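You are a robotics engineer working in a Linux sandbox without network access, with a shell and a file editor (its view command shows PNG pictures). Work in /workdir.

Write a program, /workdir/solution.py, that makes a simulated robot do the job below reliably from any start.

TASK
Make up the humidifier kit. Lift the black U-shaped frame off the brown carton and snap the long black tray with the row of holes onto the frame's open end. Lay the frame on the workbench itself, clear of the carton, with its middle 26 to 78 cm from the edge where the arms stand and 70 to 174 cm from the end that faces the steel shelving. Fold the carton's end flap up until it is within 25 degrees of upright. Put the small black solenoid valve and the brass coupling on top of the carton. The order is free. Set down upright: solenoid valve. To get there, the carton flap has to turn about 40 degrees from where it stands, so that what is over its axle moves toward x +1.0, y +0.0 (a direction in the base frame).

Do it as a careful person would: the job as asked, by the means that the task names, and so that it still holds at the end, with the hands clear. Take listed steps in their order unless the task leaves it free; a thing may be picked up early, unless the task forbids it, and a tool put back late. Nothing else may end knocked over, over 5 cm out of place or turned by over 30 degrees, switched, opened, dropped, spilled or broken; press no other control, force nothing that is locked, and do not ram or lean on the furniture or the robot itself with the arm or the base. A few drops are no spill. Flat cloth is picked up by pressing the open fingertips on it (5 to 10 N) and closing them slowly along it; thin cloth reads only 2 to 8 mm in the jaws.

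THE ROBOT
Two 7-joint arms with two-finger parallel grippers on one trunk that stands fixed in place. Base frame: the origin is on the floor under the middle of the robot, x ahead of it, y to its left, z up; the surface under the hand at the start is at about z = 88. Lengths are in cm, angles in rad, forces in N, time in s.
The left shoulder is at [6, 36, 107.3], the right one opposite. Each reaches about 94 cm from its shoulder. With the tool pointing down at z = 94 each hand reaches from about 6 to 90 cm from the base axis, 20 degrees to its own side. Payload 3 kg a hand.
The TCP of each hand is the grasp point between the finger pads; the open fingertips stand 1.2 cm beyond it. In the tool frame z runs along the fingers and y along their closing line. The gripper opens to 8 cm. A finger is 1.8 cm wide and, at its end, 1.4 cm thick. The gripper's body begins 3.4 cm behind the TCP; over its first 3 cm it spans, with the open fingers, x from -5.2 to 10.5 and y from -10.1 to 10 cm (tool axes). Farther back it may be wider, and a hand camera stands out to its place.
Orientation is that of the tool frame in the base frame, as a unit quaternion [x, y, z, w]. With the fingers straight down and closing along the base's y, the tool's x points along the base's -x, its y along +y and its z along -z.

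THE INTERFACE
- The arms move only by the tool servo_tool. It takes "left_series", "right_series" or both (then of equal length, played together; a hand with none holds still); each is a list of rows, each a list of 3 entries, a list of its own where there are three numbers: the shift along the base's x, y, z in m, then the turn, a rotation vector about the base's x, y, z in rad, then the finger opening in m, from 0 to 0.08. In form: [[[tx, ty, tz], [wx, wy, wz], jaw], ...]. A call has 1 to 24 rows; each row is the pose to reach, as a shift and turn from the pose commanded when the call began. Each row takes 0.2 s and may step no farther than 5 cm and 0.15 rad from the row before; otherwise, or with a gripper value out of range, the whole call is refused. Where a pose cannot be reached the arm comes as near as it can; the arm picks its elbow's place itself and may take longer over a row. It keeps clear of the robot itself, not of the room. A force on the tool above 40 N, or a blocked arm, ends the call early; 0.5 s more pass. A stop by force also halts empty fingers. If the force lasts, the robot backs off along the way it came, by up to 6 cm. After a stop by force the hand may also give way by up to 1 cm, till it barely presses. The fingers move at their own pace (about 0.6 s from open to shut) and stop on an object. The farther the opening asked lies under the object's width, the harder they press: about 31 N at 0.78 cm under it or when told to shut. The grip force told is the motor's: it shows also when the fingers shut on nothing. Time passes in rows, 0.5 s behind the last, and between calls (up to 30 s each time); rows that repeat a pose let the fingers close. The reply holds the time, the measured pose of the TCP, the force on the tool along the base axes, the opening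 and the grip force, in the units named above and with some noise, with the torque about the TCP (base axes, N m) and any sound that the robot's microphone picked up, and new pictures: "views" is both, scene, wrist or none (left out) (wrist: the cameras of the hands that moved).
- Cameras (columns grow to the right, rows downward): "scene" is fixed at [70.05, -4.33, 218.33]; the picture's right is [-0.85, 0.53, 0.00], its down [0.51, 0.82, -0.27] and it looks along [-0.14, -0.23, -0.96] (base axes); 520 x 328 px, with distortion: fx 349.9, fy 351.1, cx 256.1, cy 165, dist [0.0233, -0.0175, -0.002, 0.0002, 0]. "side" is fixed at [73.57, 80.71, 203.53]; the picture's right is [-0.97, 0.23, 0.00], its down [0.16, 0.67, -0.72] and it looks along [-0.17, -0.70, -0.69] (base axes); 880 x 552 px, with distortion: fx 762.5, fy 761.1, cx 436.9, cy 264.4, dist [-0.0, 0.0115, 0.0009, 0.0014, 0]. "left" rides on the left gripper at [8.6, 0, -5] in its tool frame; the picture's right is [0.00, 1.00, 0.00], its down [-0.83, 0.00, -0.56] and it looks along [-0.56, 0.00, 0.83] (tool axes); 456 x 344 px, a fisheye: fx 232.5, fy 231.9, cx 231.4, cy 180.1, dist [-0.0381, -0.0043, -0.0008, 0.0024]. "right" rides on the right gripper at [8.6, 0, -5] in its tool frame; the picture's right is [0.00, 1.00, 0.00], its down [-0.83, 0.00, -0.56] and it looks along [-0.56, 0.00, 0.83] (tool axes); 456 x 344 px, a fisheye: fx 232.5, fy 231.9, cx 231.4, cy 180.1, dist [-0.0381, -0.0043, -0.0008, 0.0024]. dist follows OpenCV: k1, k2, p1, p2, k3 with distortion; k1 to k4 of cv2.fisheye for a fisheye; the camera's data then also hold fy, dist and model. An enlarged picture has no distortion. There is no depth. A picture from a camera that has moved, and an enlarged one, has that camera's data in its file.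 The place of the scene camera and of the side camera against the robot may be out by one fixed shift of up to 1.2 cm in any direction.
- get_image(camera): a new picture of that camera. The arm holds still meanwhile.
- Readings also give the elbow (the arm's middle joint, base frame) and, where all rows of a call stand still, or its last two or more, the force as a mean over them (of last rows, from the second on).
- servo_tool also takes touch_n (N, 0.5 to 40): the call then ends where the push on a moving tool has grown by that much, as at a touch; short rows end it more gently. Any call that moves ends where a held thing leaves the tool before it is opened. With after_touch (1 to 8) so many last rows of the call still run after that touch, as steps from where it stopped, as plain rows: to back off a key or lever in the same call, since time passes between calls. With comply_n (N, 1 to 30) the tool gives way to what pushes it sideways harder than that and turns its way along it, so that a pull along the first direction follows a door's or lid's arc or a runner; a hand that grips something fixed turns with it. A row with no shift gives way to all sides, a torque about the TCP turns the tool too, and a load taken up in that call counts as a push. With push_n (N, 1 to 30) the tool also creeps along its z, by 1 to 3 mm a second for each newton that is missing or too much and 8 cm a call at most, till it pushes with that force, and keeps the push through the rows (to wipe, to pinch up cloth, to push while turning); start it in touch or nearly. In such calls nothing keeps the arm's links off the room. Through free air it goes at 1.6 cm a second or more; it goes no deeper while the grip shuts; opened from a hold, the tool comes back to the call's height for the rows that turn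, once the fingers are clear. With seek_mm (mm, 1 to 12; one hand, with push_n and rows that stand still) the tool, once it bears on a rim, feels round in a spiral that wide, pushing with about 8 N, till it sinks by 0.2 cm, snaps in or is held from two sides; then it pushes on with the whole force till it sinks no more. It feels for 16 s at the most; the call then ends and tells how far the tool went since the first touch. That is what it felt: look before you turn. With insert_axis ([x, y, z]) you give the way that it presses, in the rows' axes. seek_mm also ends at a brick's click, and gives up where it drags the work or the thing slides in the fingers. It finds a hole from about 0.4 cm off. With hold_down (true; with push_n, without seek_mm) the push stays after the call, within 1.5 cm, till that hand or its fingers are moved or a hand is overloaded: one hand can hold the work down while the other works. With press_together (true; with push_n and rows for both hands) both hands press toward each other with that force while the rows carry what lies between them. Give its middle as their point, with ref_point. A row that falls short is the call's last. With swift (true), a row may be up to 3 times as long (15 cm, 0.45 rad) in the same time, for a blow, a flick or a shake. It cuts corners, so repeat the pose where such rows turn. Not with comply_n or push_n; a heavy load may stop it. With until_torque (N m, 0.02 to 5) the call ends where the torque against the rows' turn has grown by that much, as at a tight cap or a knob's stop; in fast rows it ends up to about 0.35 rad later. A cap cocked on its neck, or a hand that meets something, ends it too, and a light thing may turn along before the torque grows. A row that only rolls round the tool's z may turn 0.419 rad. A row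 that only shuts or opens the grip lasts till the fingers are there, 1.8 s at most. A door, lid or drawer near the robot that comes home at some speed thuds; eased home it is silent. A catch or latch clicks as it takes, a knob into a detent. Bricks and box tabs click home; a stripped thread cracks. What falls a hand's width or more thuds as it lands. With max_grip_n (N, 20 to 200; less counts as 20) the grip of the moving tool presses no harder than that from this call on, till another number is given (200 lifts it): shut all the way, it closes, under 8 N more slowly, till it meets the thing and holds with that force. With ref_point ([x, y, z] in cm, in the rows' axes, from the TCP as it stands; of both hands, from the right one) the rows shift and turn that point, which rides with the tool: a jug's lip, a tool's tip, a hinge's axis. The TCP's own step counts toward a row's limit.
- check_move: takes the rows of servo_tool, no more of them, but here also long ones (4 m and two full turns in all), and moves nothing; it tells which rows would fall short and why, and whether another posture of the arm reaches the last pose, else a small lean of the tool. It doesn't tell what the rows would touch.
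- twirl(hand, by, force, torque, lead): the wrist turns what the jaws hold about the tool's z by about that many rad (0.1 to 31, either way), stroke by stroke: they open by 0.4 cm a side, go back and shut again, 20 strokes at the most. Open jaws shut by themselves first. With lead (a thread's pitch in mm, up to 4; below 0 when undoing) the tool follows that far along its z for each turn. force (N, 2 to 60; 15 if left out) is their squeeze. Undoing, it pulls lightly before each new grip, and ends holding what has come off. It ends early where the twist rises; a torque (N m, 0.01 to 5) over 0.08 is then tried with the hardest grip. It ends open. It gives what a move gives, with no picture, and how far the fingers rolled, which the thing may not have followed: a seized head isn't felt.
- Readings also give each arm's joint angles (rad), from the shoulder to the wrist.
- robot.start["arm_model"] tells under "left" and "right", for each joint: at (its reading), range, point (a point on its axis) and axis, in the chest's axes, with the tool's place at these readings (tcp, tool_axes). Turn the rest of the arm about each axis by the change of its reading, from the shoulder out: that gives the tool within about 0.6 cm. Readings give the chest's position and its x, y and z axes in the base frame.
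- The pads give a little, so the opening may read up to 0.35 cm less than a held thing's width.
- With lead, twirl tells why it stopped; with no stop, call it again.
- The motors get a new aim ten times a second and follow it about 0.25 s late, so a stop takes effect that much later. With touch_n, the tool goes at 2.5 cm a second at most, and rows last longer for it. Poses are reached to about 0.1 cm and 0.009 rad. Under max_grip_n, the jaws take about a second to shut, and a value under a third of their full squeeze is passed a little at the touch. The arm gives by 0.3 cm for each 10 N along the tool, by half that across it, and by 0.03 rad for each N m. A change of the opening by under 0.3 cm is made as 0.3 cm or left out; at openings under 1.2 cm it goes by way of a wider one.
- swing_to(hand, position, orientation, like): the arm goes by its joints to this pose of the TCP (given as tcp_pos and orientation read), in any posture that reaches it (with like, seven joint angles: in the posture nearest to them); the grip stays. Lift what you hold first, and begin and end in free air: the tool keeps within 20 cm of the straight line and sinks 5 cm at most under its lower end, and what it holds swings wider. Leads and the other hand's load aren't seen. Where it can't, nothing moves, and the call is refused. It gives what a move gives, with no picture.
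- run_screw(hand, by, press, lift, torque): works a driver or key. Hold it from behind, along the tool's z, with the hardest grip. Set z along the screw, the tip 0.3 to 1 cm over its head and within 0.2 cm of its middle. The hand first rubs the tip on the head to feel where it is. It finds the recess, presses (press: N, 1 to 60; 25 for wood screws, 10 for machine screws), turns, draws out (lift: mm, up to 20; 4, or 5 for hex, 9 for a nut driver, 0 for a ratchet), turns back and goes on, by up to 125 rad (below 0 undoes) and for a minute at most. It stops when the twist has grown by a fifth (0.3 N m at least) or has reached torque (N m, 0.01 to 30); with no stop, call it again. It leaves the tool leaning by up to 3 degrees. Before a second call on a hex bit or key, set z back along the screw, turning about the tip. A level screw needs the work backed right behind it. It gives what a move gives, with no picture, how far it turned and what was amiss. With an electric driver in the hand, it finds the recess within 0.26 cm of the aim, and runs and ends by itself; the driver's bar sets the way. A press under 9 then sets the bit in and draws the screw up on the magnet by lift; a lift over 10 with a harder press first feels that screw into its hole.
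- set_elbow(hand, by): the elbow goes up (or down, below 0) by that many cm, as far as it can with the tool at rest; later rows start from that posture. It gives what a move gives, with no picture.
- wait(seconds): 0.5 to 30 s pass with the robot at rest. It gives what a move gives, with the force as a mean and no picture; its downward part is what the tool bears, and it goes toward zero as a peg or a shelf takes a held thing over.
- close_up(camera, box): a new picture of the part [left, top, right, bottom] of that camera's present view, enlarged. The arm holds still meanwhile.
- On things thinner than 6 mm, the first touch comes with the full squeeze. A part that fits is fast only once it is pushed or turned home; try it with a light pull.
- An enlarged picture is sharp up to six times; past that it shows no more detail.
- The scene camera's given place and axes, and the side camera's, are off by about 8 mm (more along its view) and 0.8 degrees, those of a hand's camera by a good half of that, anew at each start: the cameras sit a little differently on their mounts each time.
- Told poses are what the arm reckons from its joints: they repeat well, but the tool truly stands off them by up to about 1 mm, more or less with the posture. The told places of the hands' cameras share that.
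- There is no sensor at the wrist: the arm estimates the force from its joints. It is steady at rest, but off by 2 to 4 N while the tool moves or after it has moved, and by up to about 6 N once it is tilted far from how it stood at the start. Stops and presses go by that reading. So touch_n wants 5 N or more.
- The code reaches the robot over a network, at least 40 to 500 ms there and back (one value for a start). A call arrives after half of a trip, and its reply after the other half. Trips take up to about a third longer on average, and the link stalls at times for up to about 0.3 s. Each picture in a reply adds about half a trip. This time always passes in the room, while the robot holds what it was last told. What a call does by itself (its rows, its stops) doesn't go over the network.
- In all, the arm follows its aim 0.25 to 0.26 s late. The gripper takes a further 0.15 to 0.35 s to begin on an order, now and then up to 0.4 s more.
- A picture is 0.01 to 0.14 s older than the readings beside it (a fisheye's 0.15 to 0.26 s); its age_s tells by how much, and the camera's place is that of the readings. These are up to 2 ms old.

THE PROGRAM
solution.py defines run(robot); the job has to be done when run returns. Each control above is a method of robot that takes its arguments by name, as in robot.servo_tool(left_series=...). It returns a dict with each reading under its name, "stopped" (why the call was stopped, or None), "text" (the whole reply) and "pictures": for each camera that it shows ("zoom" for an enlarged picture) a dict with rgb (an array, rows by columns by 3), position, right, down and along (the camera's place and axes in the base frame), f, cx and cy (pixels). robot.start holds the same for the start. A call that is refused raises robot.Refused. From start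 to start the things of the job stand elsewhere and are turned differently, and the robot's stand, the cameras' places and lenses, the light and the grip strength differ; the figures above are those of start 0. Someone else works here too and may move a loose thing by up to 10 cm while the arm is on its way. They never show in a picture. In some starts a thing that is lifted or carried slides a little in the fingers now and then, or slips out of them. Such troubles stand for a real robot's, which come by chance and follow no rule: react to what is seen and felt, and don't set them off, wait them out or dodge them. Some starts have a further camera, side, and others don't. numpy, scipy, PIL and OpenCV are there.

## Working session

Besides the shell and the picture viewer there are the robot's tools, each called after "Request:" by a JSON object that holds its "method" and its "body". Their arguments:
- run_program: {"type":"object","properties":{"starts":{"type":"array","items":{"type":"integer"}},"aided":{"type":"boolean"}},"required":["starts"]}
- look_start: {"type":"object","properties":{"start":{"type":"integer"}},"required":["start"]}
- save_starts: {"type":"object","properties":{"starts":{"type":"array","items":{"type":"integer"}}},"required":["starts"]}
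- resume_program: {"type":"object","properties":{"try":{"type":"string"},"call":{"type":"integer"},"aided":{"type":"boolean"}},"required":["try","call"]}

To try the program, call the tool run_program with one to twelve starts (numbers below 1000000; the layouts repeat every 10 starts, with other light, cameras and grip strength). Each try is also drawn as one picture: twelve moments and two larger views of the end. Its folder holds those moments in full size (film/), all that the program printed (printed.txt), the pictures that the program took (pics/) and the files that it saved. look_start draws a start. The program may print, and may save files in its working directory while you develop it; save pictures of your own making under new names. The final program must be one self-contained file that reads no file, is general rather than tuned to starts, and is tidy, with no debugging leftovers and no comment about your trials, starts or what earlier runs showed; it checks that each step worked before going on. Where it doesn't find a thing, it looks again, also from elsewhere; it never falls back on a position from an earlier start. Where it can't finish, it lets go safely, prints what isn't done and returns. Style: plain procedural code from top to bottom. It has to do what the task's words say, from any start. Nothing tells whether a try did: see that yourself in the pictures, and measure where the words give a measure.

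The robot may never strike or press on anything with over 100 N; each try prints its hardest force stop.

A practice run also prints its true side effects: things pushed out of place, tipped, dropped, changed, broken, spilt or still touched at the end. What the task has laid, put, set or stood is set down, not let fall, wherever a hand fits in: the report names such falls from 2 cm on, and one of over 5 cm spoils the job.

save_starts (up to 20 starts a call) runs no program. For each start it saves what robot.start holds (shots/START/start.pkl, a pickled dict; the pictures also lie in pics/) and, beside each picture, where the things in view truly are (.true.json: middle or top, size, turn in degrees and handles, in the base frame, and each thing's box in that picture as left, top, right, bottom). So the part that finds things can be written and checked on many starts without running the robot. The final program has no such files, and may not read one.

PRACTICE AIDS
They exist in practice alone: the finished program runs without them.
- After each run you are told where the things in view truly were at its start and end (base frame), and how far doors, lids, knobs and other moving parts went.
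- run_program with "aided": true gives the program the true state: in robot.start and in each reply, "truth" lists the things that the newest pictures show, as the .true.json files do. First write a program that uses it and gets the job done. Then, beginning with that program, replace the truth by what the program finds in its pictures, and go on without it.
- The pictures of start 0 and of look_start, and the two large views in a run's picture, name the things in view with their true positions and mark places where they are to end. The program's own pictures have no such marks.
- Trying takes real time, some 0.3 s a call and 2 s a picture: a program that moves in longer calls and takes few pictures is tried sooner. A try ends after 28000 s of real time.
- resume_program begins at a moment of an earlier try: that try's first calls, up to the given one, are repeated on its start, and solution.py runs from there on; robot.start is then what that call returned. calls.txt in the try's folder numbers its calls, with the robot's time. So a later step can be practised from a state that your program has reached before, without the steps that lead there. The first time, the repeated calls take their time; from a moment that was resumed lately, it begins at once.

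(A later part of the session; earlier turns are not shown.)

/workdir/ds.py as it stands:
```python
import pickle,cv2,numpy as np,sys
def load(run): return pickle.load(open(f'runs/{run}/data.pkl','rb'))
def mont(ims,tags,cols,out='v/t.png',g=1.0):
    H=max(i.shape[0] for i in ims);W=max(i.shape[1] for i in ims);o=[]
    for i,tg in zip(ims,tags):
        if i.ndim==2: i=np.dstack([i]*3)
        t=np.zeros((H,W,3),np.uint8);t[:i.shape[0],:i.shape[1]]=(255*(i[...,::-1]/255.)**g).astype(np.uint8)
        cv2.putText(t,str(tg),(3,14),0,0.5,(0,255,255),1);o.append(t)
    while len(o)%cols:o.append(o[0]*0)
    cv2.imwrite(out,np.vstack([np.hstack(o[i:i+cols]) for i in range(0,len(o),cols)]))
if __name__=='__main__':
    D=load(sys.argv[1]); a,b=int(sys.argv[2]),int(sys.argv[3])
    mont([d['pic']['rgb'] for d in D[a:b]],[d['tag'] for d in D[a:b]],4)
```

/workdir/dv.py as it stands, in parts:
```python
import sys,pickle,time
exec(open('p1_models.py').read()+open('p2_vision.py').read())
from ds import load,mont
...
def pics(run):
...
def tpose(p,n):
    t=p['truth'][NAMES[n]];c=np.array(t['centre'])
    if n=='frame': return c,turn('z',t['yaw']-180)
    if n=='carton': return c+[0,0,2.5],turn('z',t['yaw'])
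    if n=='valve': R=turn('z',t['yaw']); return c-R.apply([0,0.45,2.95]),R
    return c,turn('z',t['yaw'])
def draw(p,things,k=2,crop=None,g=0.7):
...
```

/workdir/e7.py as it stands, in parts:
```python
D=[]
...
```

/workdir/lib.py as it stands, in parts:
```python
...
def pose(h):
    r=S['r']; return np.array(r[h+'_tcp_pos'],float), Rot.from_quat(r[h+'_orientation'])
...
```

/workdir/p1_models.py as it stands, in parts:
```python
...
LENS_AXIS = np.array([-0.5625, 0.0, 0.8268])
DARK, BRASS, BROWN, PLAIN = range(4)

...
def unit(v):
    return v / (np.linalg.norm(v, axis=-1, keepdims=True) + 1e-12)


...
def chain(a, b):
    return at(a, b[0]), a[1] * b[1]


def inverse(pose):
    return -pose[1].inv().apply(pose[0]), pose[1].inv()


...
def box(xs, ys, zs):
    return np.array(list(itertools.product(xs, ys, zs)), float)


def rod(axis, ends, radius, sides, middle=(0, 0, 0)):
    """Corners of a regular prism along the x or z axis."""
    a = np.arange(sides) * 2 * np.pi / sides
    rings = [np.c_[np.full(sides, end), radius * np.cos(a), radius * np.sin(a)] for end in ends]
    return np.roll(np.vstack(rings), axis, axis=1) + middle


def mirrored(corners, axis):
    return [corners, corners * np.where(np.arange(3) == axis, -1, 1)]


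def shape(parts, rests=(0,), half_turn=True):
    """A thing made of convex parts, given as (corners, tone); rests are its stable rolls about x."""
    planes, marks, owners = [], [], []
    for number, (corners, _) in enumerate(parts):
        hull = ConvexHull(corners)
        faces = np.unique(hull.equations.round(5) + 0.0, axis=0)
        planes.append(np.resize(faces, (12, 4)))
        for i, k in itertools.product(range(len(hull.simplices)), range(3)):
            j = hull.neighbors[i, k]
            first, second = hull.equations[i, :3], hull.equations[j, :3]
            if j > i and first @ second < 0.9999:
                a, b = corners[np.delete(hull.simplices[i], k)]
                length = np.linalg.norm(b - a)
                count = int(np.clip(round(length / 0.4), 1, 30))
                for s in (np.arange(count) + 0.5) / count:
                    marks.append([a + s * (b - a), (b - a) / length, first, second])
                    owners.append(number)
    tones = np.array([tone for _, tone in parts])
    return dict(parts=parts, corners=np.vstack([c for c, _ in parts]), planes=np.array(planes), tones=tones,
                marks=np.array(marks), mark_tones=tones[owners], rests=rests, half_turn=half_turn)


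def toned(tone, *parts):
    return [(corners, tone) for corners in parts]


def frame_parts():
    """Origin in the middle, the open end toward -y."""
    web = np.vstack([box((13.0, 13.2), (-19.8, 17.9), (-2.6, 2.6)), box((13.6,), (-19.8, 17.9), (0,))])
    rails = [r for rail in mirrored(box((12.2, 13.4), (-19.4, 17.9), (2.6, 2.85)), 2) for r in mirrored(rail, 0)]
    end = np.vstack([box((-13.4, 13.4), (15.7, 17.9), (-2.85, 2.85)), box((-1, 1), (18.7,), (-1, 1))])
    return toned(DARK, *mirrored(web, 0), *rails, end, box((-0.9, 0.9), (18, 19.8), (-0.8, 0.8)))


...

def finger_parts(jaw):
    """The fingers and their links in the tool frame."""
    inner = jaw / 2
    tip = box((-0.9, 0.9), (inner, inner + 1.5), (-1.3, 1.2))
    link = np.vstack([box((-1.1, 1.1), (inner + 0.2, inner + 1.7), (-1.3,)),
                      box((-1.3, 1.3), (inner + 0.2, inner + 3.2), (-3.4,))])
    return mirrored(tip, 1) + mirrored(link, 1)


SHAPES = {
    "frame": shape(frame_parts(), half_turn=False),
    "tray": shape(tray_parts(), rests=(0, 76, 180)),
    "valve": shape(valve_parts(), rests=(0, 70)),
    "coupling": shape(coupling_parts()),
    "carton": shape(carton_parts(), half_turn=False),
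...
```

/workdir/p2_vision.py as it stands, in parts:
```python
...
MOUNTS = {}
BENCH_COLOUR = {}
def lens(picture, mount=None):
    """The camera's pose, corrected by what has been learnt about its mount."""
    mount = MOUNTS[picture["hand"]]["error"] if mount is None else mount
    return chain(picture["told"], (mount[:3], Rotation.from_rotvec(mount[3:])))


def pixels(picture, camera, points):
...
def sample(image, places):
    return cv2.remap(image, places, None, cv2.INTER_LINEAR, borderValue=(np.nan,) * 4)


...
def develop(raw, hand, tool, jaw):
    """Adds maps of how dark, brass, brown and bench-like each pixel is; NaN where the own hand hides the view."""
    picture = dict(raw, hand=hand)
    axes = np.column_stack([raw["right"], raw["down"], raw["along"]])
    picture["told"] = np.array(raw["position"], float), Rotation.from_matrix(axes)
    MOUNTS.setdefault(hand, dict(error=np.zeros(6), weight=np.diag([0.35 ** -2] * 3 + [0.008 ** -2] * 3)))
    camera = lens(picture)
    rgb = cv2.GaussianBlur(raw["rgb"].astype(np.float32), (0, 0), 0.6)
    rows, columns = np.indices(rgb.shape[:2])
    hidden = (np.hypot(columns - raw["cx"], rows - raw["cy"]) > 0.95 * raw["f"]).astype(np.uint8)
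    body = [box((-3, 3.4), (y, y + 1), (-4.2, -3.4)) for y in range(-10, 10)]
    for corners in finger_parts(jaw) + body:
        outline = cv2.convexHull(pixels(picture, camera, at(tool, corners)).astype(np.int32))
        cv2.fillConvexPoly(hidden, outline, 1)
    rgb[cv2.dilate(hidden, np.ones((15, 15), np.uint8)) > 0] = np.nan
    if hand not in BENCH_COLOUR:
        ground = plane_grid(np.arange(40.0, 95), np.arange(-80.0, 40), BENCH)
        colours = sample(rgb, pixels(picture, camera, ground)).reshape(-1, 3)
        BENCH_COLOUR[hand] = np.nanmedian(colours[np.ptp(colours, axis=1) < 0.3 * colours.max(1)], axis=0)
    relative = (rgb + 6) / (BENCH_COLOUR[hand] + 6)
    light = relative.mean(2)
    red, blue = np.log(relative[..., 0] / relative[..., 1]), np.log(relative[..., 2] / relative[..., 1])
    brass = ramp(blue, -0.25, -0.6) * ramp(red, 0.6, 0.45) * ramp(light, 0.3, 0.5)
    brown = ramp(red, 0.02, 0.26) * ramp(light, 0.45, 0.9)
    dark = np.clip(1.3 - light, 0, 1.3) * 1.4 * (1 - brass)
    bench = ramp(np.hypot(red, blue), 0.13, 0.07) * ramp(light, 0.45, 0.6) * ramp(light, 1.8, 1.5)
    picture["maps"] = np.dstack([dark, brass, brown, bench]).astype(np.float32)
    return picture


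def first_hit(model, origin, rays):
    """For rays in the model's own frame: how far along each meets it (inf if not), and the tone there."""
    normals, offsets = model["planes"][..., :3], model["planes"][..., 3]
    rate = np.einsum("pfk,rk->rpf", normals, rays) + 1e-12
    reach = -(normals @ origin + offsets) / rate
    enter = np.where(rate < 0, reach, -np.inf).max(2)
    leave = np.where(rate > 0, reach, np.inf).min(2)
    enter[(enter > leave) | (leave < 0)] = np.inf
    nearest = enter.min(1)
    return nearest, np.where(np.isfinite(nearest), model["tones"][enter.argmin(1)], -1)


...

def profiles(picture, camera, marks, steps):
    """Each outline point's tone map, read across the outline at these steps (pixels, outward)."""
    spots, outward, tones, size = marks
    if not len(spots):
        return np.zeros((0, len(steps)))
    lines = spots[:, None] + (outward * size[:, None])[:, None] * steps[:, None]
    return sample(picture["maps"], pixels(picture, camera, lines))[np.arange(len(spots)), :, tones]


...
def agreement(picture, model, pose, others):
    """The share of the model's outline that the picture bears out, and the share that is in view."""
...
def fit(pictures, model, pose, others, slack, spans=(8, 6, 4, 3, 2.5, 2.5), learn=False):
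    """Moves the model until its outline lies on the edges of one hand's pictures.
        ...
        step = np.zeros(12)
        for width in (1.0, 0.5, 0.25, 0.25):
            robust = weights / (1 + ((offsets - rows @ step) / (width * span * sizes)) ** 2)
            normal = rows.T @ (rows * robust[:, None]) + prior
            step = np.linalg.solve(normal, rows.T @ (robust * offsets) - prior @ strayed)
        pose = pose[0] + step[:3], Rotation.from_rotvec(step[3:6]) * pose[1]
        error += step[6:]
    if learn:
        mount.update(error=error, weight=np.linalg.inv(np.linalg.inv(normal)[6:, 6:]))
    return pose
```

View /workdir/v/t.png

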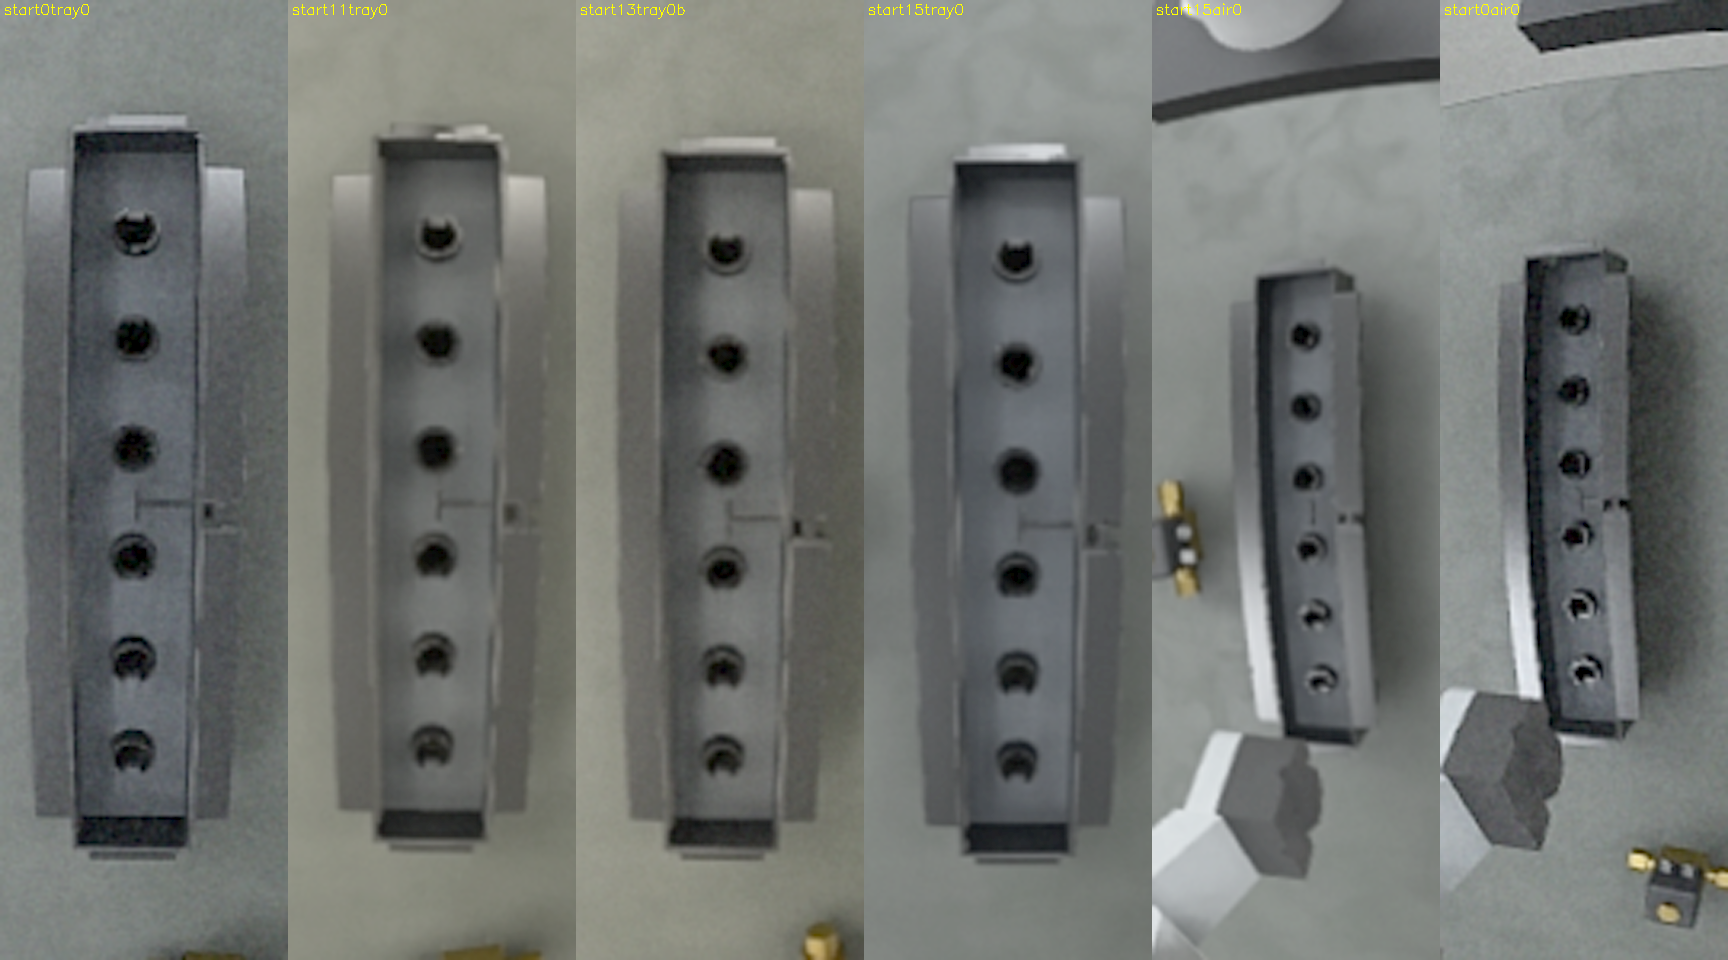

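```bash
cd /workdir && python - <<'E'
s=open('p1_models.py').read()
s=s.replace("DARK, BRASS, BROWN, PLAIN = range(4)","NOTHING, PLAIN, BROWN, GREY, BLACK, HOLE, BRASS = range(7)\nMAP_OF_TONE = np.array([0, 0, 2, 0, 0, 0, 1])")
a=s.index("def shape(");b=s.index("def toned")
s=s[:a]+'''def shape(parts, rests=(0,), half_turn=True):
    """A thing made of convex parts, given as (corners, tone); rests are its stable rolls about x."""
    planes, marks = [], []
    for corners, _ in parts:
        hull = ConvexHull(corners)
        faces = hull.equations
        planes.append(np.resize(np.unique(faces.round(5) + 0.0, axis=0), (10, 4)))
        for i, k in itertools.product(range(len(faces)), range(3)):
            j = hull.neighbors[i, k]
            a, b = corners[np.delete(hull.simplices[i], k)]
            length = np.linalg.norm(b - a)
            if j > i and faces[i, :3] @ faces[j, :3] < 0.9999 and length > 0.35:
                count = int(min(round(length / 0.5), 24))
                marks += [[a + s * (b - a), (b - a) / length, faces[i, :3], faces[j, :3]]
                          for s in (np.arange(count) + 0.5) / count]
    return dict(corners=np.vstack([corners for corners, _ in parts]), tones=np.array([tone for _, tone in parts]),
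                planes=np.array(planes), marks=np.array(marks), rests=rests, half_turn=half_turn)


'''+s[b:]
a=s.index("def frame_parts");b=s.index("def finger_parts")
s=s[:a]+'''def frame_parts(rin=12.2,rout=13.4,ztop=2.85,zin=2.6,win=13.0,wout=13.2,apex=13.6,wend=-19.8,rend=-19.4,cin=15.7,cout=17.9,fun=18.7):
    """Origin in the middle, the open end toward -y."""
    web = np.vstack([box((win, wout), (wend, cout), (-zin, zin)), box((apex,), (wend, cout), (0,))])
    rails = [r for rail in mirrored(box((rin, rout), (rend, cout), (zin, ztop)), 2) for r in mirrored(rail, 0)]
    end = np.vstack([box((-rout, rout), (cin, cout), (-ztop, ztop)), box((0,), (fun,), (-ztop, ztop))])
    return toned(BLACK, *mirrored(web, 0), *rails, end, box((-0.9, 0.9), (18, 19.8), (-0.8, 0.8)))


def tray_parts(xi=12.6,yi=2.05,xo=12.8,yo=2.25,zf=-0.5,fx=11.4,fy=3.55,pitch=4.0,hr=0.75,hz=0.8,top=2.5,ft=2.5,zb=-0.7):
    """Origin in the middle, long along x, the flanged open side up."""
    walls = mirrored(box((-xo, xo), (yi, yo), (zf, top)), 1) + mirrored(box((xi, xo), (-yi, yi), (zf, top)), 0)
    rims = mirrored(box((-fx, fx), (yo, fy), (ft-0.2, ft)), 1) + mirrored(box((xo, 13.2), (-1.65, 1.65), (2.3, 2.5)), 0)
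    foot = [box((-xo, xo), (-yo, yo), (zb, zf))] + mirrored(box((-12.05, 12.05), (2.2, 2.39), (-2.5, zb)), 1)
    tubes = [rod(2, (zf, hz), hr, 8, (pitch * (i - 2.5), 0, 0)) for i in range(6)]
    return toned(BLACK, *walls, *rims, *foot) + toned(HOLE, *tubes)


def valve_parts(n0=2.25,nr=0.8,pz=1.0,bx=1.5,by=1.1,bz=2.2,hr=0.72,cx=1.6,cy=1.5,c0=2.3,c1=5.5,h1=5.9):
    """Origin under the middle of the foot, the ports along x."""
    nuts = mirrored(rod(0, (n0, 3.4), nr, 6, (0, 0, pz)), 0)
    brass = toned(BRASS, *nuts, rod(0, (-n0, n0), 0.5, 6, (0, 0, pz)), box((-bx, bx), (-by, by), (0, bz)),
                  rod(2, (c1, h1), hr, 6))
    return brass + toned(BLACK, box((-cx, cx), (-cy, cy), (c0, c1)))


def coupling_parts():
    """Origin in the middle, long along x."""
    return toned(BRASS, *mirrored(rod(0, (1.0, 2.6), 1.55, 6), 0), rod(0, (-1, 1), 1.05, 8))


def carton_parts(x0=-16.6,x1=16.6,y0=-12.5,y1=12.0):
    """Origin in the middle of the top, the flap toward -x."""
    return toned(BROWN, box((x0, x1), (y0, y1), (0, 0.02))) + \\
        toned(PLAIN, box((-17.3, 17.3), (-13.2, 13.2), (-5, 0)))


'''+s[b:]
s=s.replace("tip = box((-0.9, 0.9), (inner, inner + 1.5), (-1.3, 1.2))","tip = box((-0.8, 0.6), (inner + 0.1, inner + 1.4), (-1.3, 1.0))").replace("box((-1.1, 1.1), (inner + 0.2","box((-0.9, 0.7), (inner + 0.2")
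open('p1_models.py','w').write(s)
s=open('p2_vision.py').read()
a=s.index("def first_hit");b=s.index("def profiles")
s=s[:a]+'''def cast(model, pose, eye, points):
    """Along the lines from the eye through the points: where the model is met (1 at the point), and the tone there.

    Black plastic that faces up shines with the room's light and looks grey.
    """
    axes = pose[1].as_matrix()
    normals = model["planes"][..., :3] @ axes.T
    rate = ((points - eye) @ normals.reshape(-1, 3).T).reshape(-1, *normals.shape[:2]) + 1e-12
    reach = -(normals @ (eye - pose[0]) + model["planes"][..., 3]) / rate
    entries = np.where(rate < 0, reach, -np.inf)
    enter, leave = entries.max(2), np.where(rate > 0, reach, np.inf).min(2)
    enter[(enter > leave) | (leave < 0)] = np.inf
    rows, part = np.arange(len(points)), enter.argmin(1)
    tone = model["tones"][part]
    tone[(tone == BLACK) & (normals[part, entries[rows, part].argmax(1), 2] > 0.6)] = GREY
    return enter[rows, part], np.where(np.isfinite(enter[rows, part]), tone, NOTHING)


def outline(picture, camera, model, pose, others):
    """The model's visible edges between two tones: places, directions to the paler side, maps to read, pixel sizes."""
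    eye = camera[0]
    marks = model["marks"] @ pose[1].as_matrix().T
    spots = marks[:, 0] + pose[0]
    facing = np.einsum("nk,nfk->nf", spots - eye, marks[:, 2:]).min(1) < 0
    spots, along = spots[facing], marks[facing, 1]
    unhidden = cast(model, pose, eye, spots + 0.02 * unit(marks[facing, 2] + marks[facing, 3]))[0] > 0.997
    spots, along = spots[unhidden], along[unhidden]
    across = unit(np.cross(spots - eye, along))
    size = np.linalg.norm(spots - eye, axis=1) / picture["f"]
    sides = np.array([cast(model, pose, eye, spots + s * size[:, None] * across)[1] for s in (-1.5, -0.1, 0.1, 1.5)])
    tones = sides.max(0, initial=0)
    seen = (sides[0] == sides[1]) & (sides[1] != sides[2]) & (sides[2] == sides[3]) & (tones > PLAIN)
    outward = across * np.sign(sides[1] - sides[2])[:, None]
    spots, outward, tones, size = spots[seen], outward[seen], tones[seen], size[seen]
    seen = np.ones(len(spots), bool)
    for (name, other), s in itertools.product(others.items(), (-4, 4)):
        reach, tone = cast(SHAPES[name], other, eye, spots + s * size[:, None] * outward)
        seen &= (reach > 1) & (tone <= BROWN)
    return spots[seen], outward[seen], MAP_OF_TONE[tones[seen]], size[seen]


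'''+s[b:]
s=s.replace("> 0.95 * raw[\"f\"]","> 0.98 * raw[\"f\"]")
open('p2_vision.py','w').write(s)
E
cat > t5.py <<'E'
from dv import *
import inspect
RUNS=['011_start0','011_start11','011_start12','011_start13','011_start15']
DATA={r:pics(r) for r in RUNS}
TV=('tray90','tray-90','tray0','air0','air35','air65','tray0b')
FIX=(.02,.02,.02,.1,.1,.1)
def fresh(): MOUNTS['right']=dict(error=np.zeros(6), weight=np.diag([0.35 ** -2] * 3 + [0.008 ** -2] * 3))
def strength(V,m,ps,others={}):
    tot=0;n=0
    for p in V:
        cam=lens(p);mk=outline(p,cam,m,ps,others);v=profiles(p,cam,mk,np.array([-.7,.7]));d=v[:,0]-v[:,1];d=d[np.isfinite(d)]
        tot+=np.clip(d,-.1,.4).sum();n+=len(d)
    return tot/n
CAL={}
if __name__=='__main__':
  par={k:v.default for k,v in inspect.signature(tray_parts).parameters.items()}
  for it in range(3):
    m=shape(tray_parts(**par))
    for r in RUNS:
        fresh();P=DATA[r];V=[P[t] for t in TV];T=tpose(V[2],'tray')
        fit(V,m,T,{},FIX,learn=True,spans=(6,4,3,2,2));CAL[r]=MOUNTS['right']['error']
        if it!=1: print(r,np.round(CAL[r]*[1,1,1,57.3,57.3,57.3],2),round(strength(V,m,T),3))
    def total(par):
        m=shape(tray_parts(**par));o=[]
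        for r in RUNS:
            MOUNTS['right']['error']=CAL[r];V=[DATA[r][t] for t in TV];o.append(strength(V,m,tpose(V[2],'tray')))
        return np.mean(o)
    if it==2:break
    for k in ['xi','yi','zf','pitch','hr','hz','fx','fy','ft','top','xo','yo']:
        st={'pitch':.02,'hz':.25,'zf':.1}.get(k,.05);vals=par[k]+st*np.arange(-3,4)
        if k=='zf':vals=vals[vals>par['zb']+.02]
        if k in('xi','yi'):vals=vals[vals<par[k[0]+'o']-.04]
        if k in('xo','yo'):vals=vals[vals>par[k[0]+'i']+.04]
        sc=[total(dict(par,**{k:v})) for v in vals];par[k]=round(float(vals[np.argmax(sc)]),3)
        print(k,par[k],np.round(np.array(sc)*1000).astype(int))
  pickle.dump(CAL,open('cal.pkl','wb'));print(par)
  SHAPES['tray']=m;r=RUNS[2];MOUNTS['right']['error']=CAL[r];P=DATA[r];T=tpose(P['tray0'],'tray')
  mont([draw(P[t],{'tray':T},3,(T[0],370)) for t in('tray90','tray0','air35')],['']*3,3)
E
time python t5.py
```

```text
011_start0 [ 0.3   0.49 -0.05  0.1   0.25 -0.44] 0.183
011_start11 [-0.07  0.61 -0.67  0.12  0.18 -0.49] 0.165
011_start12 [ 0.31 -0.67  0.66 -0.11  0.46  0.37] 0.158
011_start13 [-0.   -0.12 -0.83  0.04 -0.01 -0.31] 0.184
011_start15 [-0.1  -0.24 -1.    0.27 -0.33  0.25] 0.215
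xi 12.55 [177 180 182 181 180 179 176]
yi 2.05 [168 175 181 182 176 169 162]
zf -0.2 [182 182 182 184 186]
pitch 3.94 [196 192 189 186 183 181 178]
hr 0.8 [181 187 193 196 196 193 187]
hz 0.55 [192 195 197 196 191 185 180]
fx 11.4 [195 196 197 197 196 195 194]
fy 3.55 [186 192 196 197 195 192 188]
ft 2.4 [198 198 198 197 196 193 191]
top 2.45 [198 198 199 198 197 195 192]
xo 12.65 [201 198 195 199 199 199 198]
yo 2.3 [196 198 199 201 203 202 200]
xi 12.6 [189 192 199 203 205]
yi 2.05 [187 195 203 205 201 192 181]
zf 0.1 [200 201 203 205 208 209 210]
pitch 3.88 [216 214 212 210 208 205 204]
hr 0.85 [200 205 211 216 219 218 214]
hz 0.55 [214 214 218 219 216 206 199]
fx 11.4 [216 217 218 219 219 218 217]
fy 3.55 [203 210 217 219 216 212 207]
ft 2.35 [218 218 219 219 218 215 211]
top 2.35 [223 223 222 219 211 209 205]
xo 12.65 [223 219 212 214]
yo 2.3 [218 219 222 223 223 221 219]
011_start0 [ 0.27  0.47 -0.    0.08  0.26 -0.49] 0.218
011_start11 [-0.04  0.64 -0.64  0.17  0.13 -0.51] 0.203
011_start12 [ 0.35 -0.68  0.73 -0.1   0.38  0.33] 0.202
011_start13 [ 0.1  -0.1  -0.77  0.09 -0.16 -0.42] 0.226
011_start15 [-0.04 -0.27 -0.94  0.22 -0.42  0.19] 0.265
{'xi': 12.6, 'yi': 2.05, 'xo': 12.65, 'yo': 2.3, 'zf': 0.1, 'fx': 11.4, 'fy': 3.55, 'pitch': 3.88, 'hr': 0.85, 'hz': 0.55, 'top': 2.35, 'ft': 2.35, 'zb': -0.7}
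real	0m50.348s
user	0m49.389s
sys	0m0.519s
```

View /workdir/v/t.png

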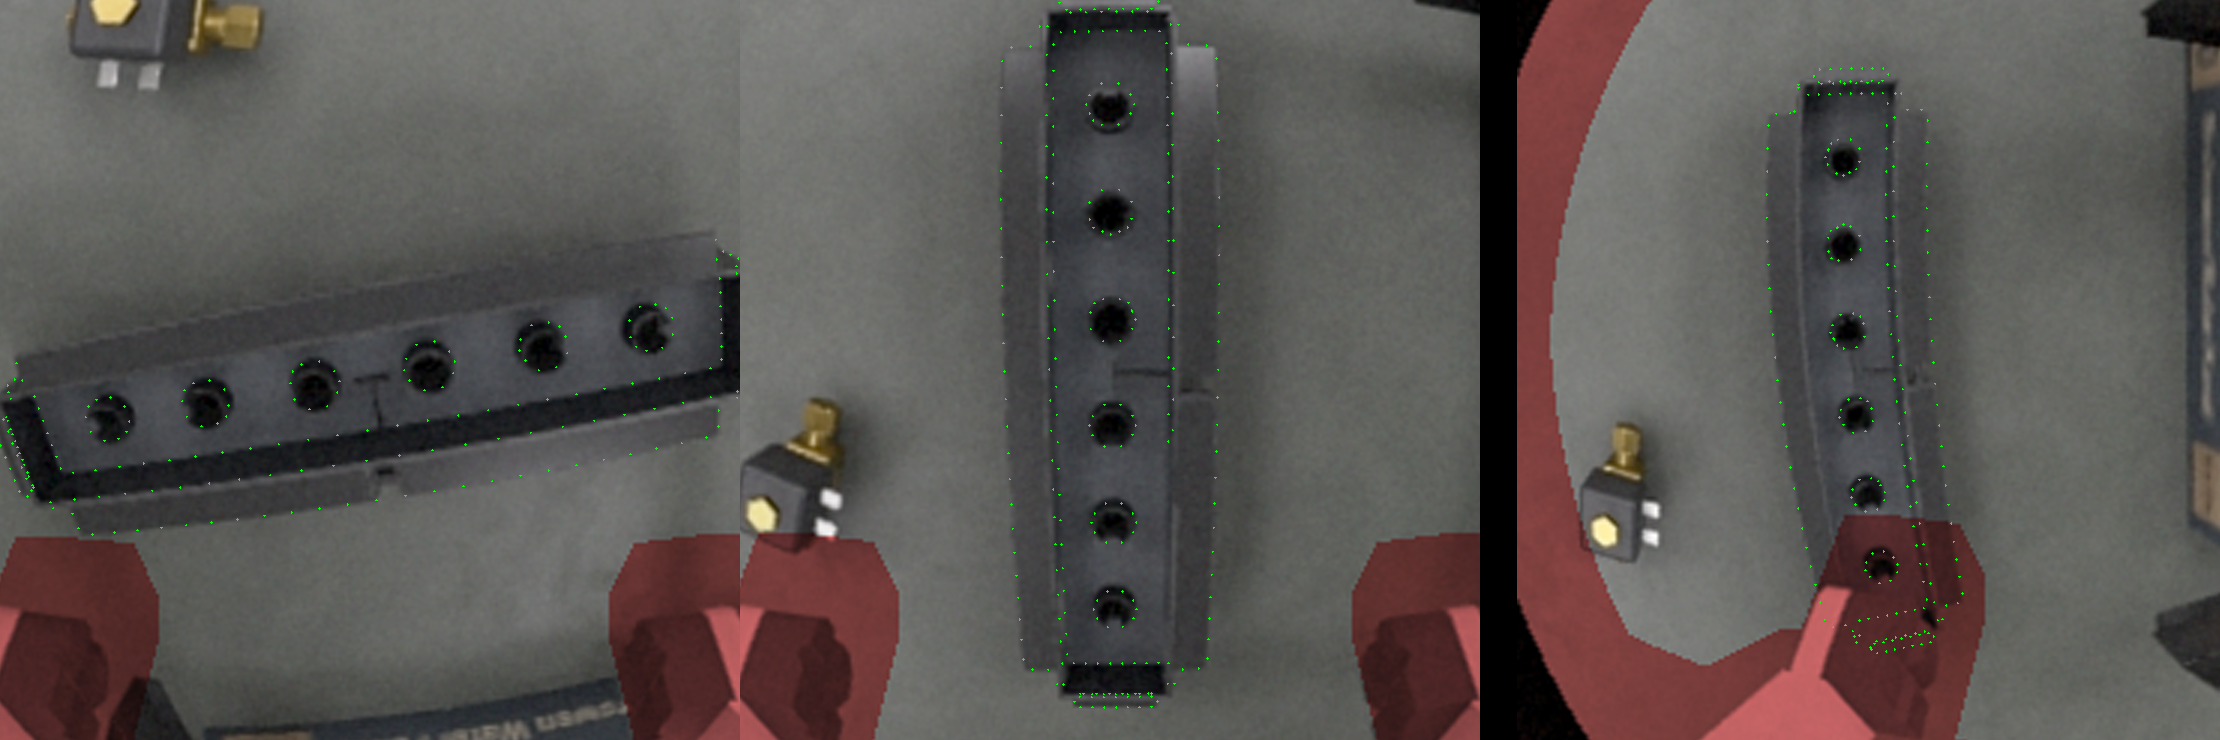

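```bash
cd /workdir && cat > t6.py <<'E'
from dv import *
CAL=pickle.load(open('cal.pkl','rb'))
ims=[];tags=[]
for r,t in [('011_start0','survey_r2'),('011_start0','brass coupling grip'),('011_start12','tray0'),('011_start15','tray90')]:
    P=pics(r);p=P[t]
    x0=150 if 'grip' in t else 40
    im=cv2.resize(p['rgb'][220:344,x0:x0+124],None,fx=7,fy=7,interpolation=cv2.INTER_CUBIC)
    if r=='011_start0' or r=='011_start12':ims.append(im);tags.append(r+t+str(x0))
    print(r,t,p['f'],p['cx'],p['cy'])
p=pics('011_start0')['survey_r2'];ims.append(cv2.resize(p['rgb'][220:344,300:424],None,fx=7,fy=7,interpolation=cv2.INTER_CUBIC));tags.append('300')
mont(ims,tags,2,g=0.8)
E
python t6.py
```

```text
011_start0 survey_r2 232.5 231.4 180.1
011_start0 brass coupling grip 232.5 231.4 180.1
011_start12 tray0 232.5 231.4 180.1
011_start15 tray90 232.5 231.4 180.1
```

View /workdir/v/t.png

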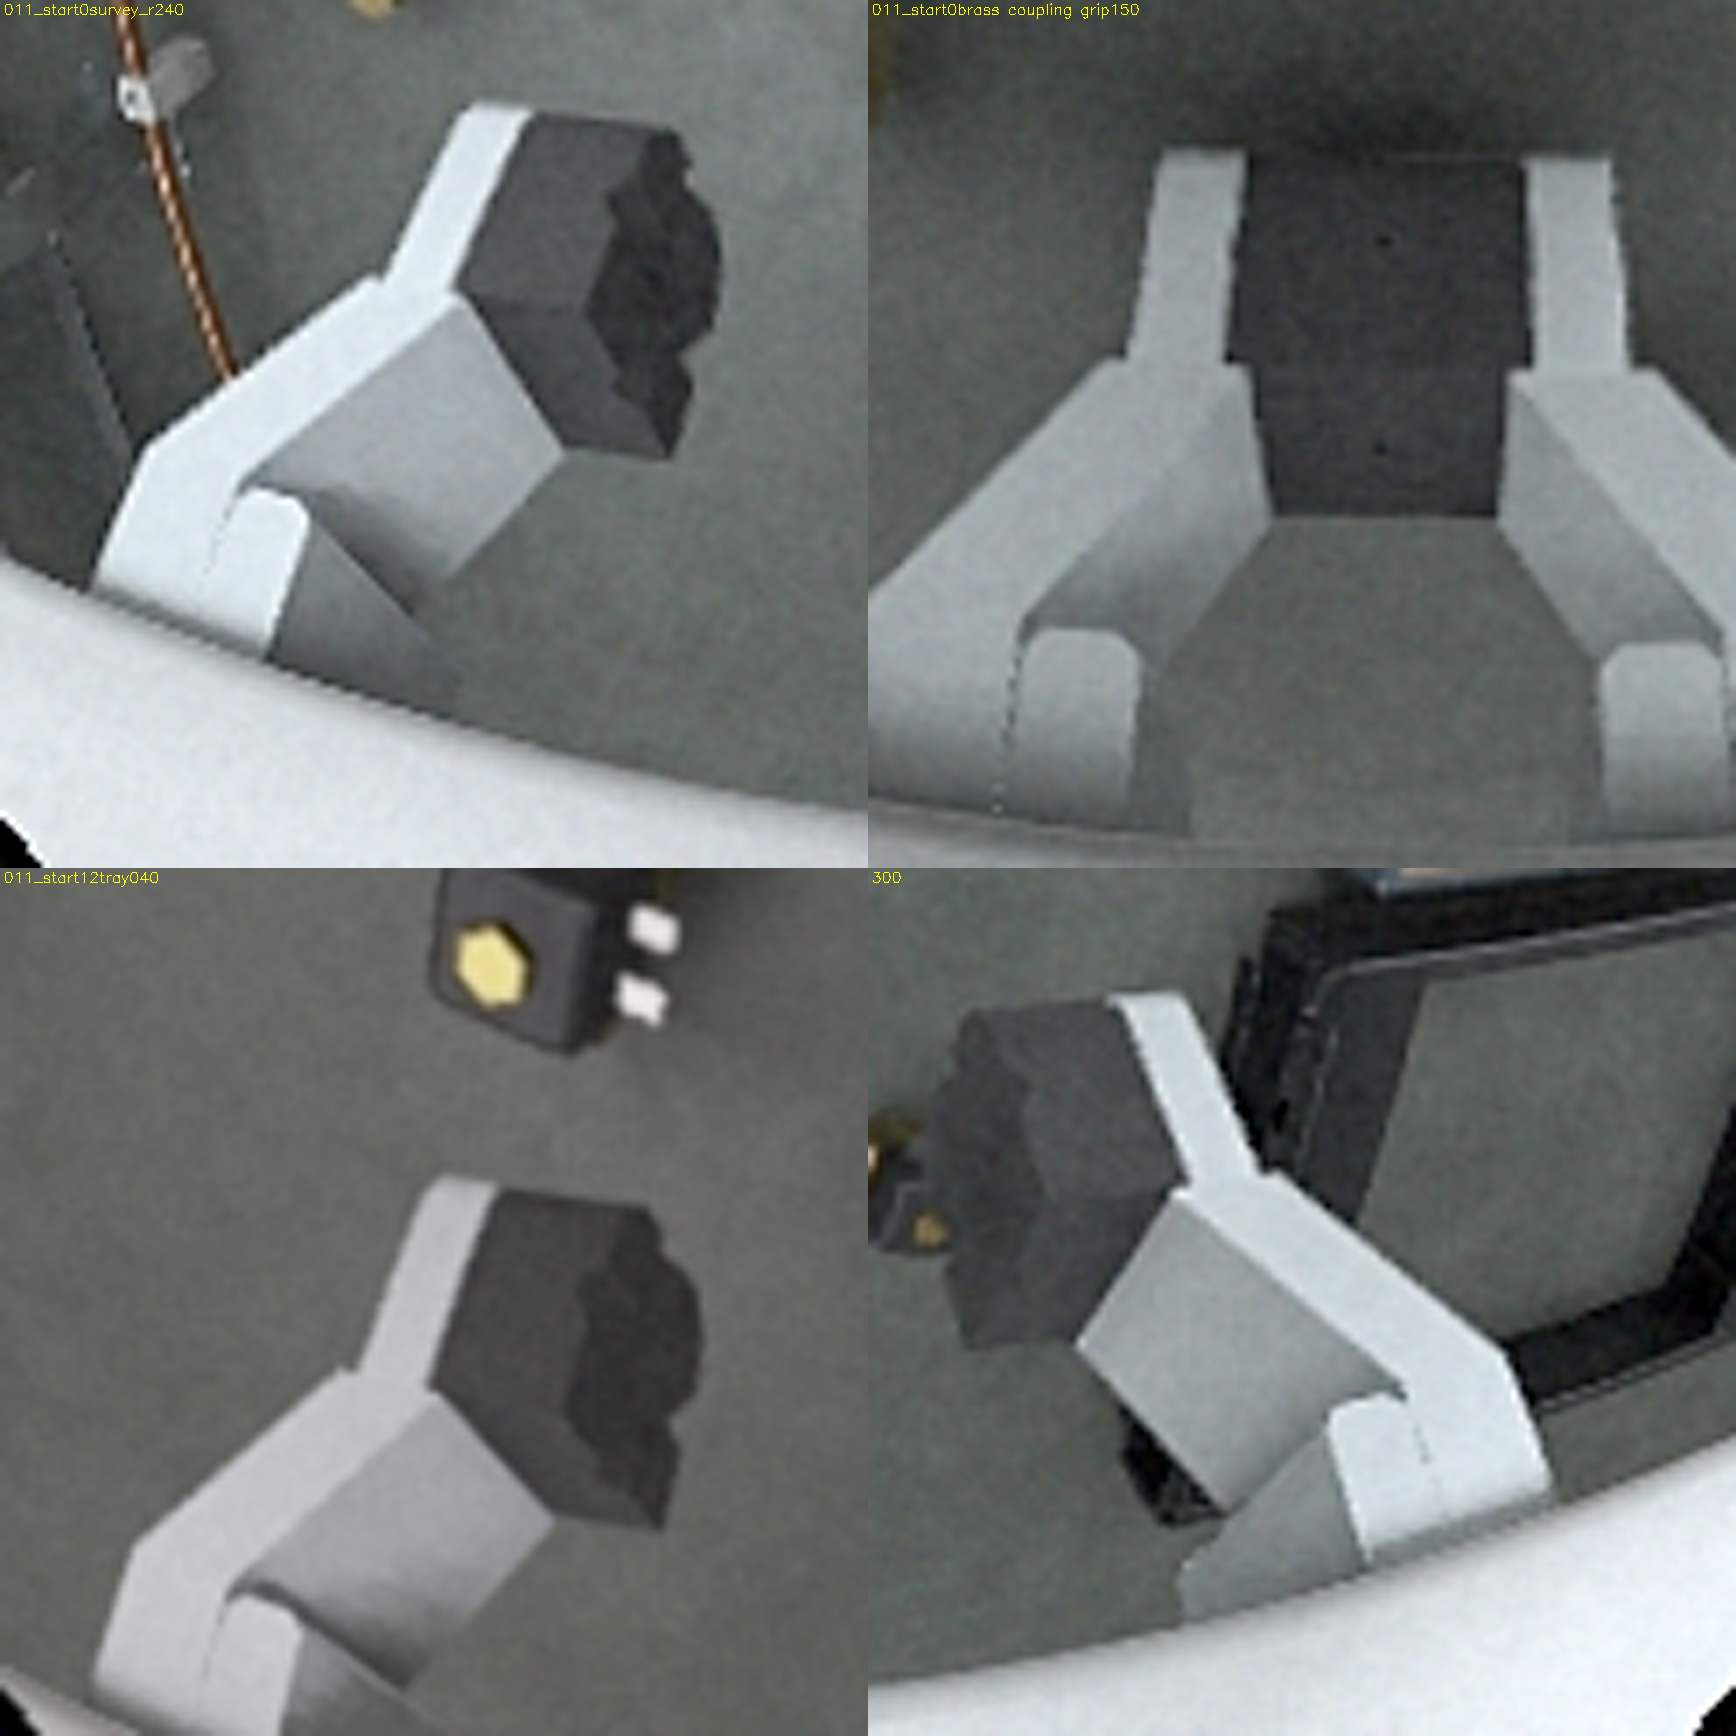

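```bash
cd /workdir && cat > t7.py <<'E'
from dv import *
from scipy.optimize import least_squares
CAL=pickle.load(open('cal.pkl','rb'))
P=pics('011_start0');D={d['tag']:d for d in load('011_start0')}
MOUNTS['right']['error']=CAL['011_start0']
def cam(t): return chain(inverse((D[t]['tcp'],Rotation.from_quat(D[t]['quat']))),lens(P[t]))
print(cam('survey_r2')[0],cam('brass coupling grip')[0],chain(inverse((D['survey_r2']['tcp'],Rotation.from_quat(D['survey_r2']['quat']))),P['survey_r2']['told'])[0])
L8=dict(A=(468,103),B=(535,108),C=(452,288),D=(385,282),E=(368,277),F=(145,450),G=(563,452),H=(465,297),K=(240,480))
L0=dict(A=(1163,150),B=(1247,152),C=(1225,362),D=(1130,362),E=(1098,362),G=(1270,518),H=(1248,368),K=(1025,625))
R8=dict(A=(1180,994),B=(1106,997),C=(1188,1184),D=(1260,1176),E=(1280,1174),F=(1507,1355),G=(1076,1346),H=(1172,1196),K=(1402,1385))
R0=dict(A=(1610,158),B=(1522,157),C=(1535,370),D=(1630,370),E=(1658,373),G=(1497,520),H=(1510,372))
for k in L8:
    obs=[]
    for d,t,x0,s,w in((L8,'survey_r2',40,-1,4),(L0,'brass coupling grip',150,-1,0),(R8,'survey_r2',300,1,4),(R0,'brass coupling grip',150,1,0)):
        if k in d: obs.append((t,s,w,np.array([x0+(d[k][0]%868+.5)/7-.5,220+(d[k][1]%868+.5)/7-.5])))
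    f=lambda x:np.concatenate([pixels(P[t],cam(t),np.array([x[0],s*(x[1]+w),x[2]]))-uv for t,s,w,uv in obs]).astype(float)
    r=least_squares(f,[.9,1,.3],diff_step=1e-2);print(k,r.x.round(2),r.fun.round(1))
E
python t7.py
```

```text
[ 8.23311075  0.30343282 -5.31700546] [ 8.24961906  0.30828462 -5.32048996] [ 8.61580563  0.02819241 -5.05075228]
A [1.05 1.3  0.81] [-0.8 -0.1 -1.3  0.  -1.2  0.  -1.  -0. ]
B [1.01 0.81 0.87] [-0.7  0.1 -1.  -0.1 -0.9  0.2 -0.8 -0.2]
C [ 1.09  0.81 -0.69] [-1.1  0.  -1.7 -0.  -1.5  0.2 -1.3 -0.2]
D [ 1.08  1.3  -0.71] [-1.1 -0.3 -1.6 -0.2 -1.5  0.4 -1.2  0.1]
E [ 1.05  1.47 -0.7 ] [-1.3  0.1 -1.2 -0.3 -1.5  0.4 -0.8 -0.2]
F [-1.25  4.67 -1.31] [ 0.  -0.1  0.   0.1]
G [-0.61  0.68 -0.75] [-0.9 -0.3 -1.3 -0.  -1.2 -0.2 -0.9  0.4]
H [ 1.11  0.68 -0.74] [-1.  -0.1 -1.6  0.1 -1.4 -0.4 -1.2  0.3]
K [ 1.39  1.49 -2.43] [-1.5 -0.2 -0.1 -0.5 -1.4  0.7]
```

```bash
cd /workdir && python - <<'E'
s=open('p1_models.py').read()
s=s.replace("xi=12.6,yi=2.05,xo=12.8,yo=2.25,zf=-0.5,fx=11.4,fy=3.55,pitch=4.0,hr=0.75,hz=0.8,top=2.5,ft=2.5","xi=12.6,yi=2.05,xo=12.8,yo=2.25,zf=0.0,fx=11.4,fy=3.55,pitch=3.88,hr=0.85,hz=0.6,top=2.4,ft=2.4")
s=s.replace('''SHAPES = {''','''def gauge_parts(y0=4.92,y1=5.42,z0=-0.62,z1=1.0,l0=4.79,l1=5.6,k0=5.95,k1=6.75,kz=-2.0,xf=0.9):
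    """The white backs and dark pads of the open fingers, by which a hand's camera tells how it sits on its mount."""
    back = box((-0.9, xf), (y0, y1), (z0, z1))
    link = np.vstack([box((-0.9, xf), (l0, l1), (z0,)), box((-0.9, xf), (k0, k1), (kz,))])
    return toned(BROWN, *mirrored(back, 1), *mirrored(link, 1)) + toned(PLAIN, *mirrored(box((-0.9, xf), (4.1, y0), (z0, z1)), 1))


SHAPES = {
    "fingers": shape(gauge_parts()),''')
s=s.replace("count = int(min(round(length / 0.5), 24))","count = int(min(round(length / gap), 24))").replace("def shape(parts, rests=(0,), half_turn=True):","def shape(parts, gap=0.5, rests=(0,), half_turn=True):").replace('shape(gauge_parts())','shape(gauge_parts(), gap=0.2)')
open('p1_models.py','w').write(s)
s=open('p2_vision.py').read()
s=s.replace("[0.35 ** -2] * 3","[0.6 ** -2] * 3")
s=s.replace("    if hand not in BENCH_COLOUR:","    picture['tool'] = tool\n    if hand not in BENCH_COLOUR:")
s=s.replace("        mount.update(error=error, weight=np.linalg.inv(np.linalg.inv(normal)[6:, 6:]))","        doubt = np.linalg.inv(normal)[6:, 6:] + np.diag([0.03] * 3 + [0.0005] * 3) ** 2\n        mount.update(error=error, weight=np.linalg.inv(doubt))")
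s+='''

def pale(picture):
    light = cv2.GaussianBlur(picture["rgb"].mean(2, dtype=np.float32), (0, 0), 0.6) / 200
    return dict(picture, maps=np.dstack([light] * 3))


def learn_mount(picture):
    """Finds the open fingers in the picture, and from them how the camera sits."""
    picture = pale(picture)
    camera, model = picture["told"], SHAPES["fingers"]
    spots, outward, _, size = outline(picture, camera, model, picture["tool"], {})
    shifts = box(*[np.arange(-1.8, 1.81, 0.15)] * 3)
    moved = spots - camera[1].apply(shifts)[:, None]
    inside, outside = (sample(picture["maps"], pixels(picture, camera, moved + s * size[:, None] * outward))[..., 0]
                       for s in (-3, 3))
    MOUNTS[picture["hand"]]["error"][:3] = shifts[np.nan_to_num(np.minimum(inside - outside, 0.4)).sum(1).argmax()]
    fit([picture], model, picture["tool"], {}, np.full(6, 1e-4), spans=(5, 3, 2, 2), learn=True)
    return agreement(picture, model, picture["tool"], {})[0]
'''
open('p2_vision.py','w').write(s)
E
cat > t8.py <<'E'
from dv import *
CAL=pickle.load(open('cal.pkl','rb'))
ims=[]
for r in CAL:
    P=pics(r)
    for t in('survey_r','tray0','air35','survey_l'):
        p=P[t];MOUNTS[p['hand']]=dict(error=np.zeros(6), weight=np.diag([0.6 ** -2] * 3 + [0.008 ** -2] * 3))
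        t0=time.time();a=learn_mount(p)
        print(r,t,round(a,2),np.round(MOUNTS[p['hand']]['error']*[1,1,1,57.3,57.3,57.3],2),np.round(CAL[r]*[1,1,1,57.3,57.3,57.3],2) if t=='tray0' else '',round(time.time()-t0,2))
        if t=='tray0': ims.append(draw(dict(p,maps=np.zeros_like(p['maps'])),{'fingers':p['tool']},4)[880:,160:1700])
mont(ims[:3],['']*3,1)
E
python t8.py
```

```text
011_start0 survey_r 0.68 [ 0.29  0.48  0.06 -0.07 -0.04 -0.14]  0.56
011_start0 tray0 0.67 [ 0.32  0.5   0.03 -0.03 -0.07 -0.23] [ 0.27  0.47 -0.    0.08  0.26 -0.49] 0.4
011_start0 air35 0.66 [ 0.3   0.49  0.   -0.03 -0.02 -0.13]  0.37
011_start0 survey_l 0.64 [ 0.04  0.5  -0.77 -0.06 -0.1  -0.3 ]  0.32
011_start11 survey_r 0.69 [-0.04  0.61 -0.61 -0.07 -0.07 -0.21]  0.39
011_start11 tray0 0.69 [-0.01  0.58 -0.65 -0.08 -0.07 -0.25] [-0.04  0.64 -0.64  0.17  0.13 -0.51] 0.45
011_start11 air35 0.66 [-0.04  0.6  -0.6  -0.05 -0.07 -0.26]  0.37
011_start11 survey_l 0.64 [ 0.31  0.04  0.49 -0.02  0.21  0.34]  0.33
011_start12 survey_r 0.65 [ 0.3  -0.68  0.79 -0.01  0.24  0.34]  0.4
011_start12 tray0 0.61 [ 0.33 -0.7   0.78 -0.02  0.2   0.25] [ 0.35 -0.68  0.73 -0.1   0.38  0.33] 0.38
011_start12 air35 0.6 [ 0.33 -0.71  0.77 -0.02  0.21  0.28]  0.44
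011_start12 survey_l 0.67 [ 0.45  0.33  0.51 -0.03 -0.04 -0.08]  0.36
011_start13 survey_r 0.65 [ 0.07 -0.16 -0.67 -0.06 -0.13 -0.26]  0.39
011_start13 tray0 0.65 [ 0.03 -0.2  -0.69 -0.06 -0.17 -0.32] [ 0.1  -0.1  -0.77  0.09 -0.16 -0.42] 0.38
011_start13 air35 0.66 [ 0.02 -0.16 -0.67 -0.04 -0.13 -0.28]  0.36
011_start13 survey_l 0.67 [ 0.08 -0.09  0.19 -0.05 -0.12 -0.24]  0.45
011_start15 survey_r 0.65 [-0.17 -0.37 -0.79 -0.04 -0.08 -0.12]  0.36
011_start15 tray0 0.65 [-0.16 -0.39 -0.84 -0.03 -0.06 -0.09] [-0.04 -0.27 -0.94  0.22 -0.42  0.19] 0.34
011_start15 air35 0.65 [-0.2  -0.37 -0.85 -0.02 -0.01  0.02]  0.35
011_start15 survey_l 0.61 [-0.3   0.01 -0.18 -0.04  0.01  0.  ]  0.37
```

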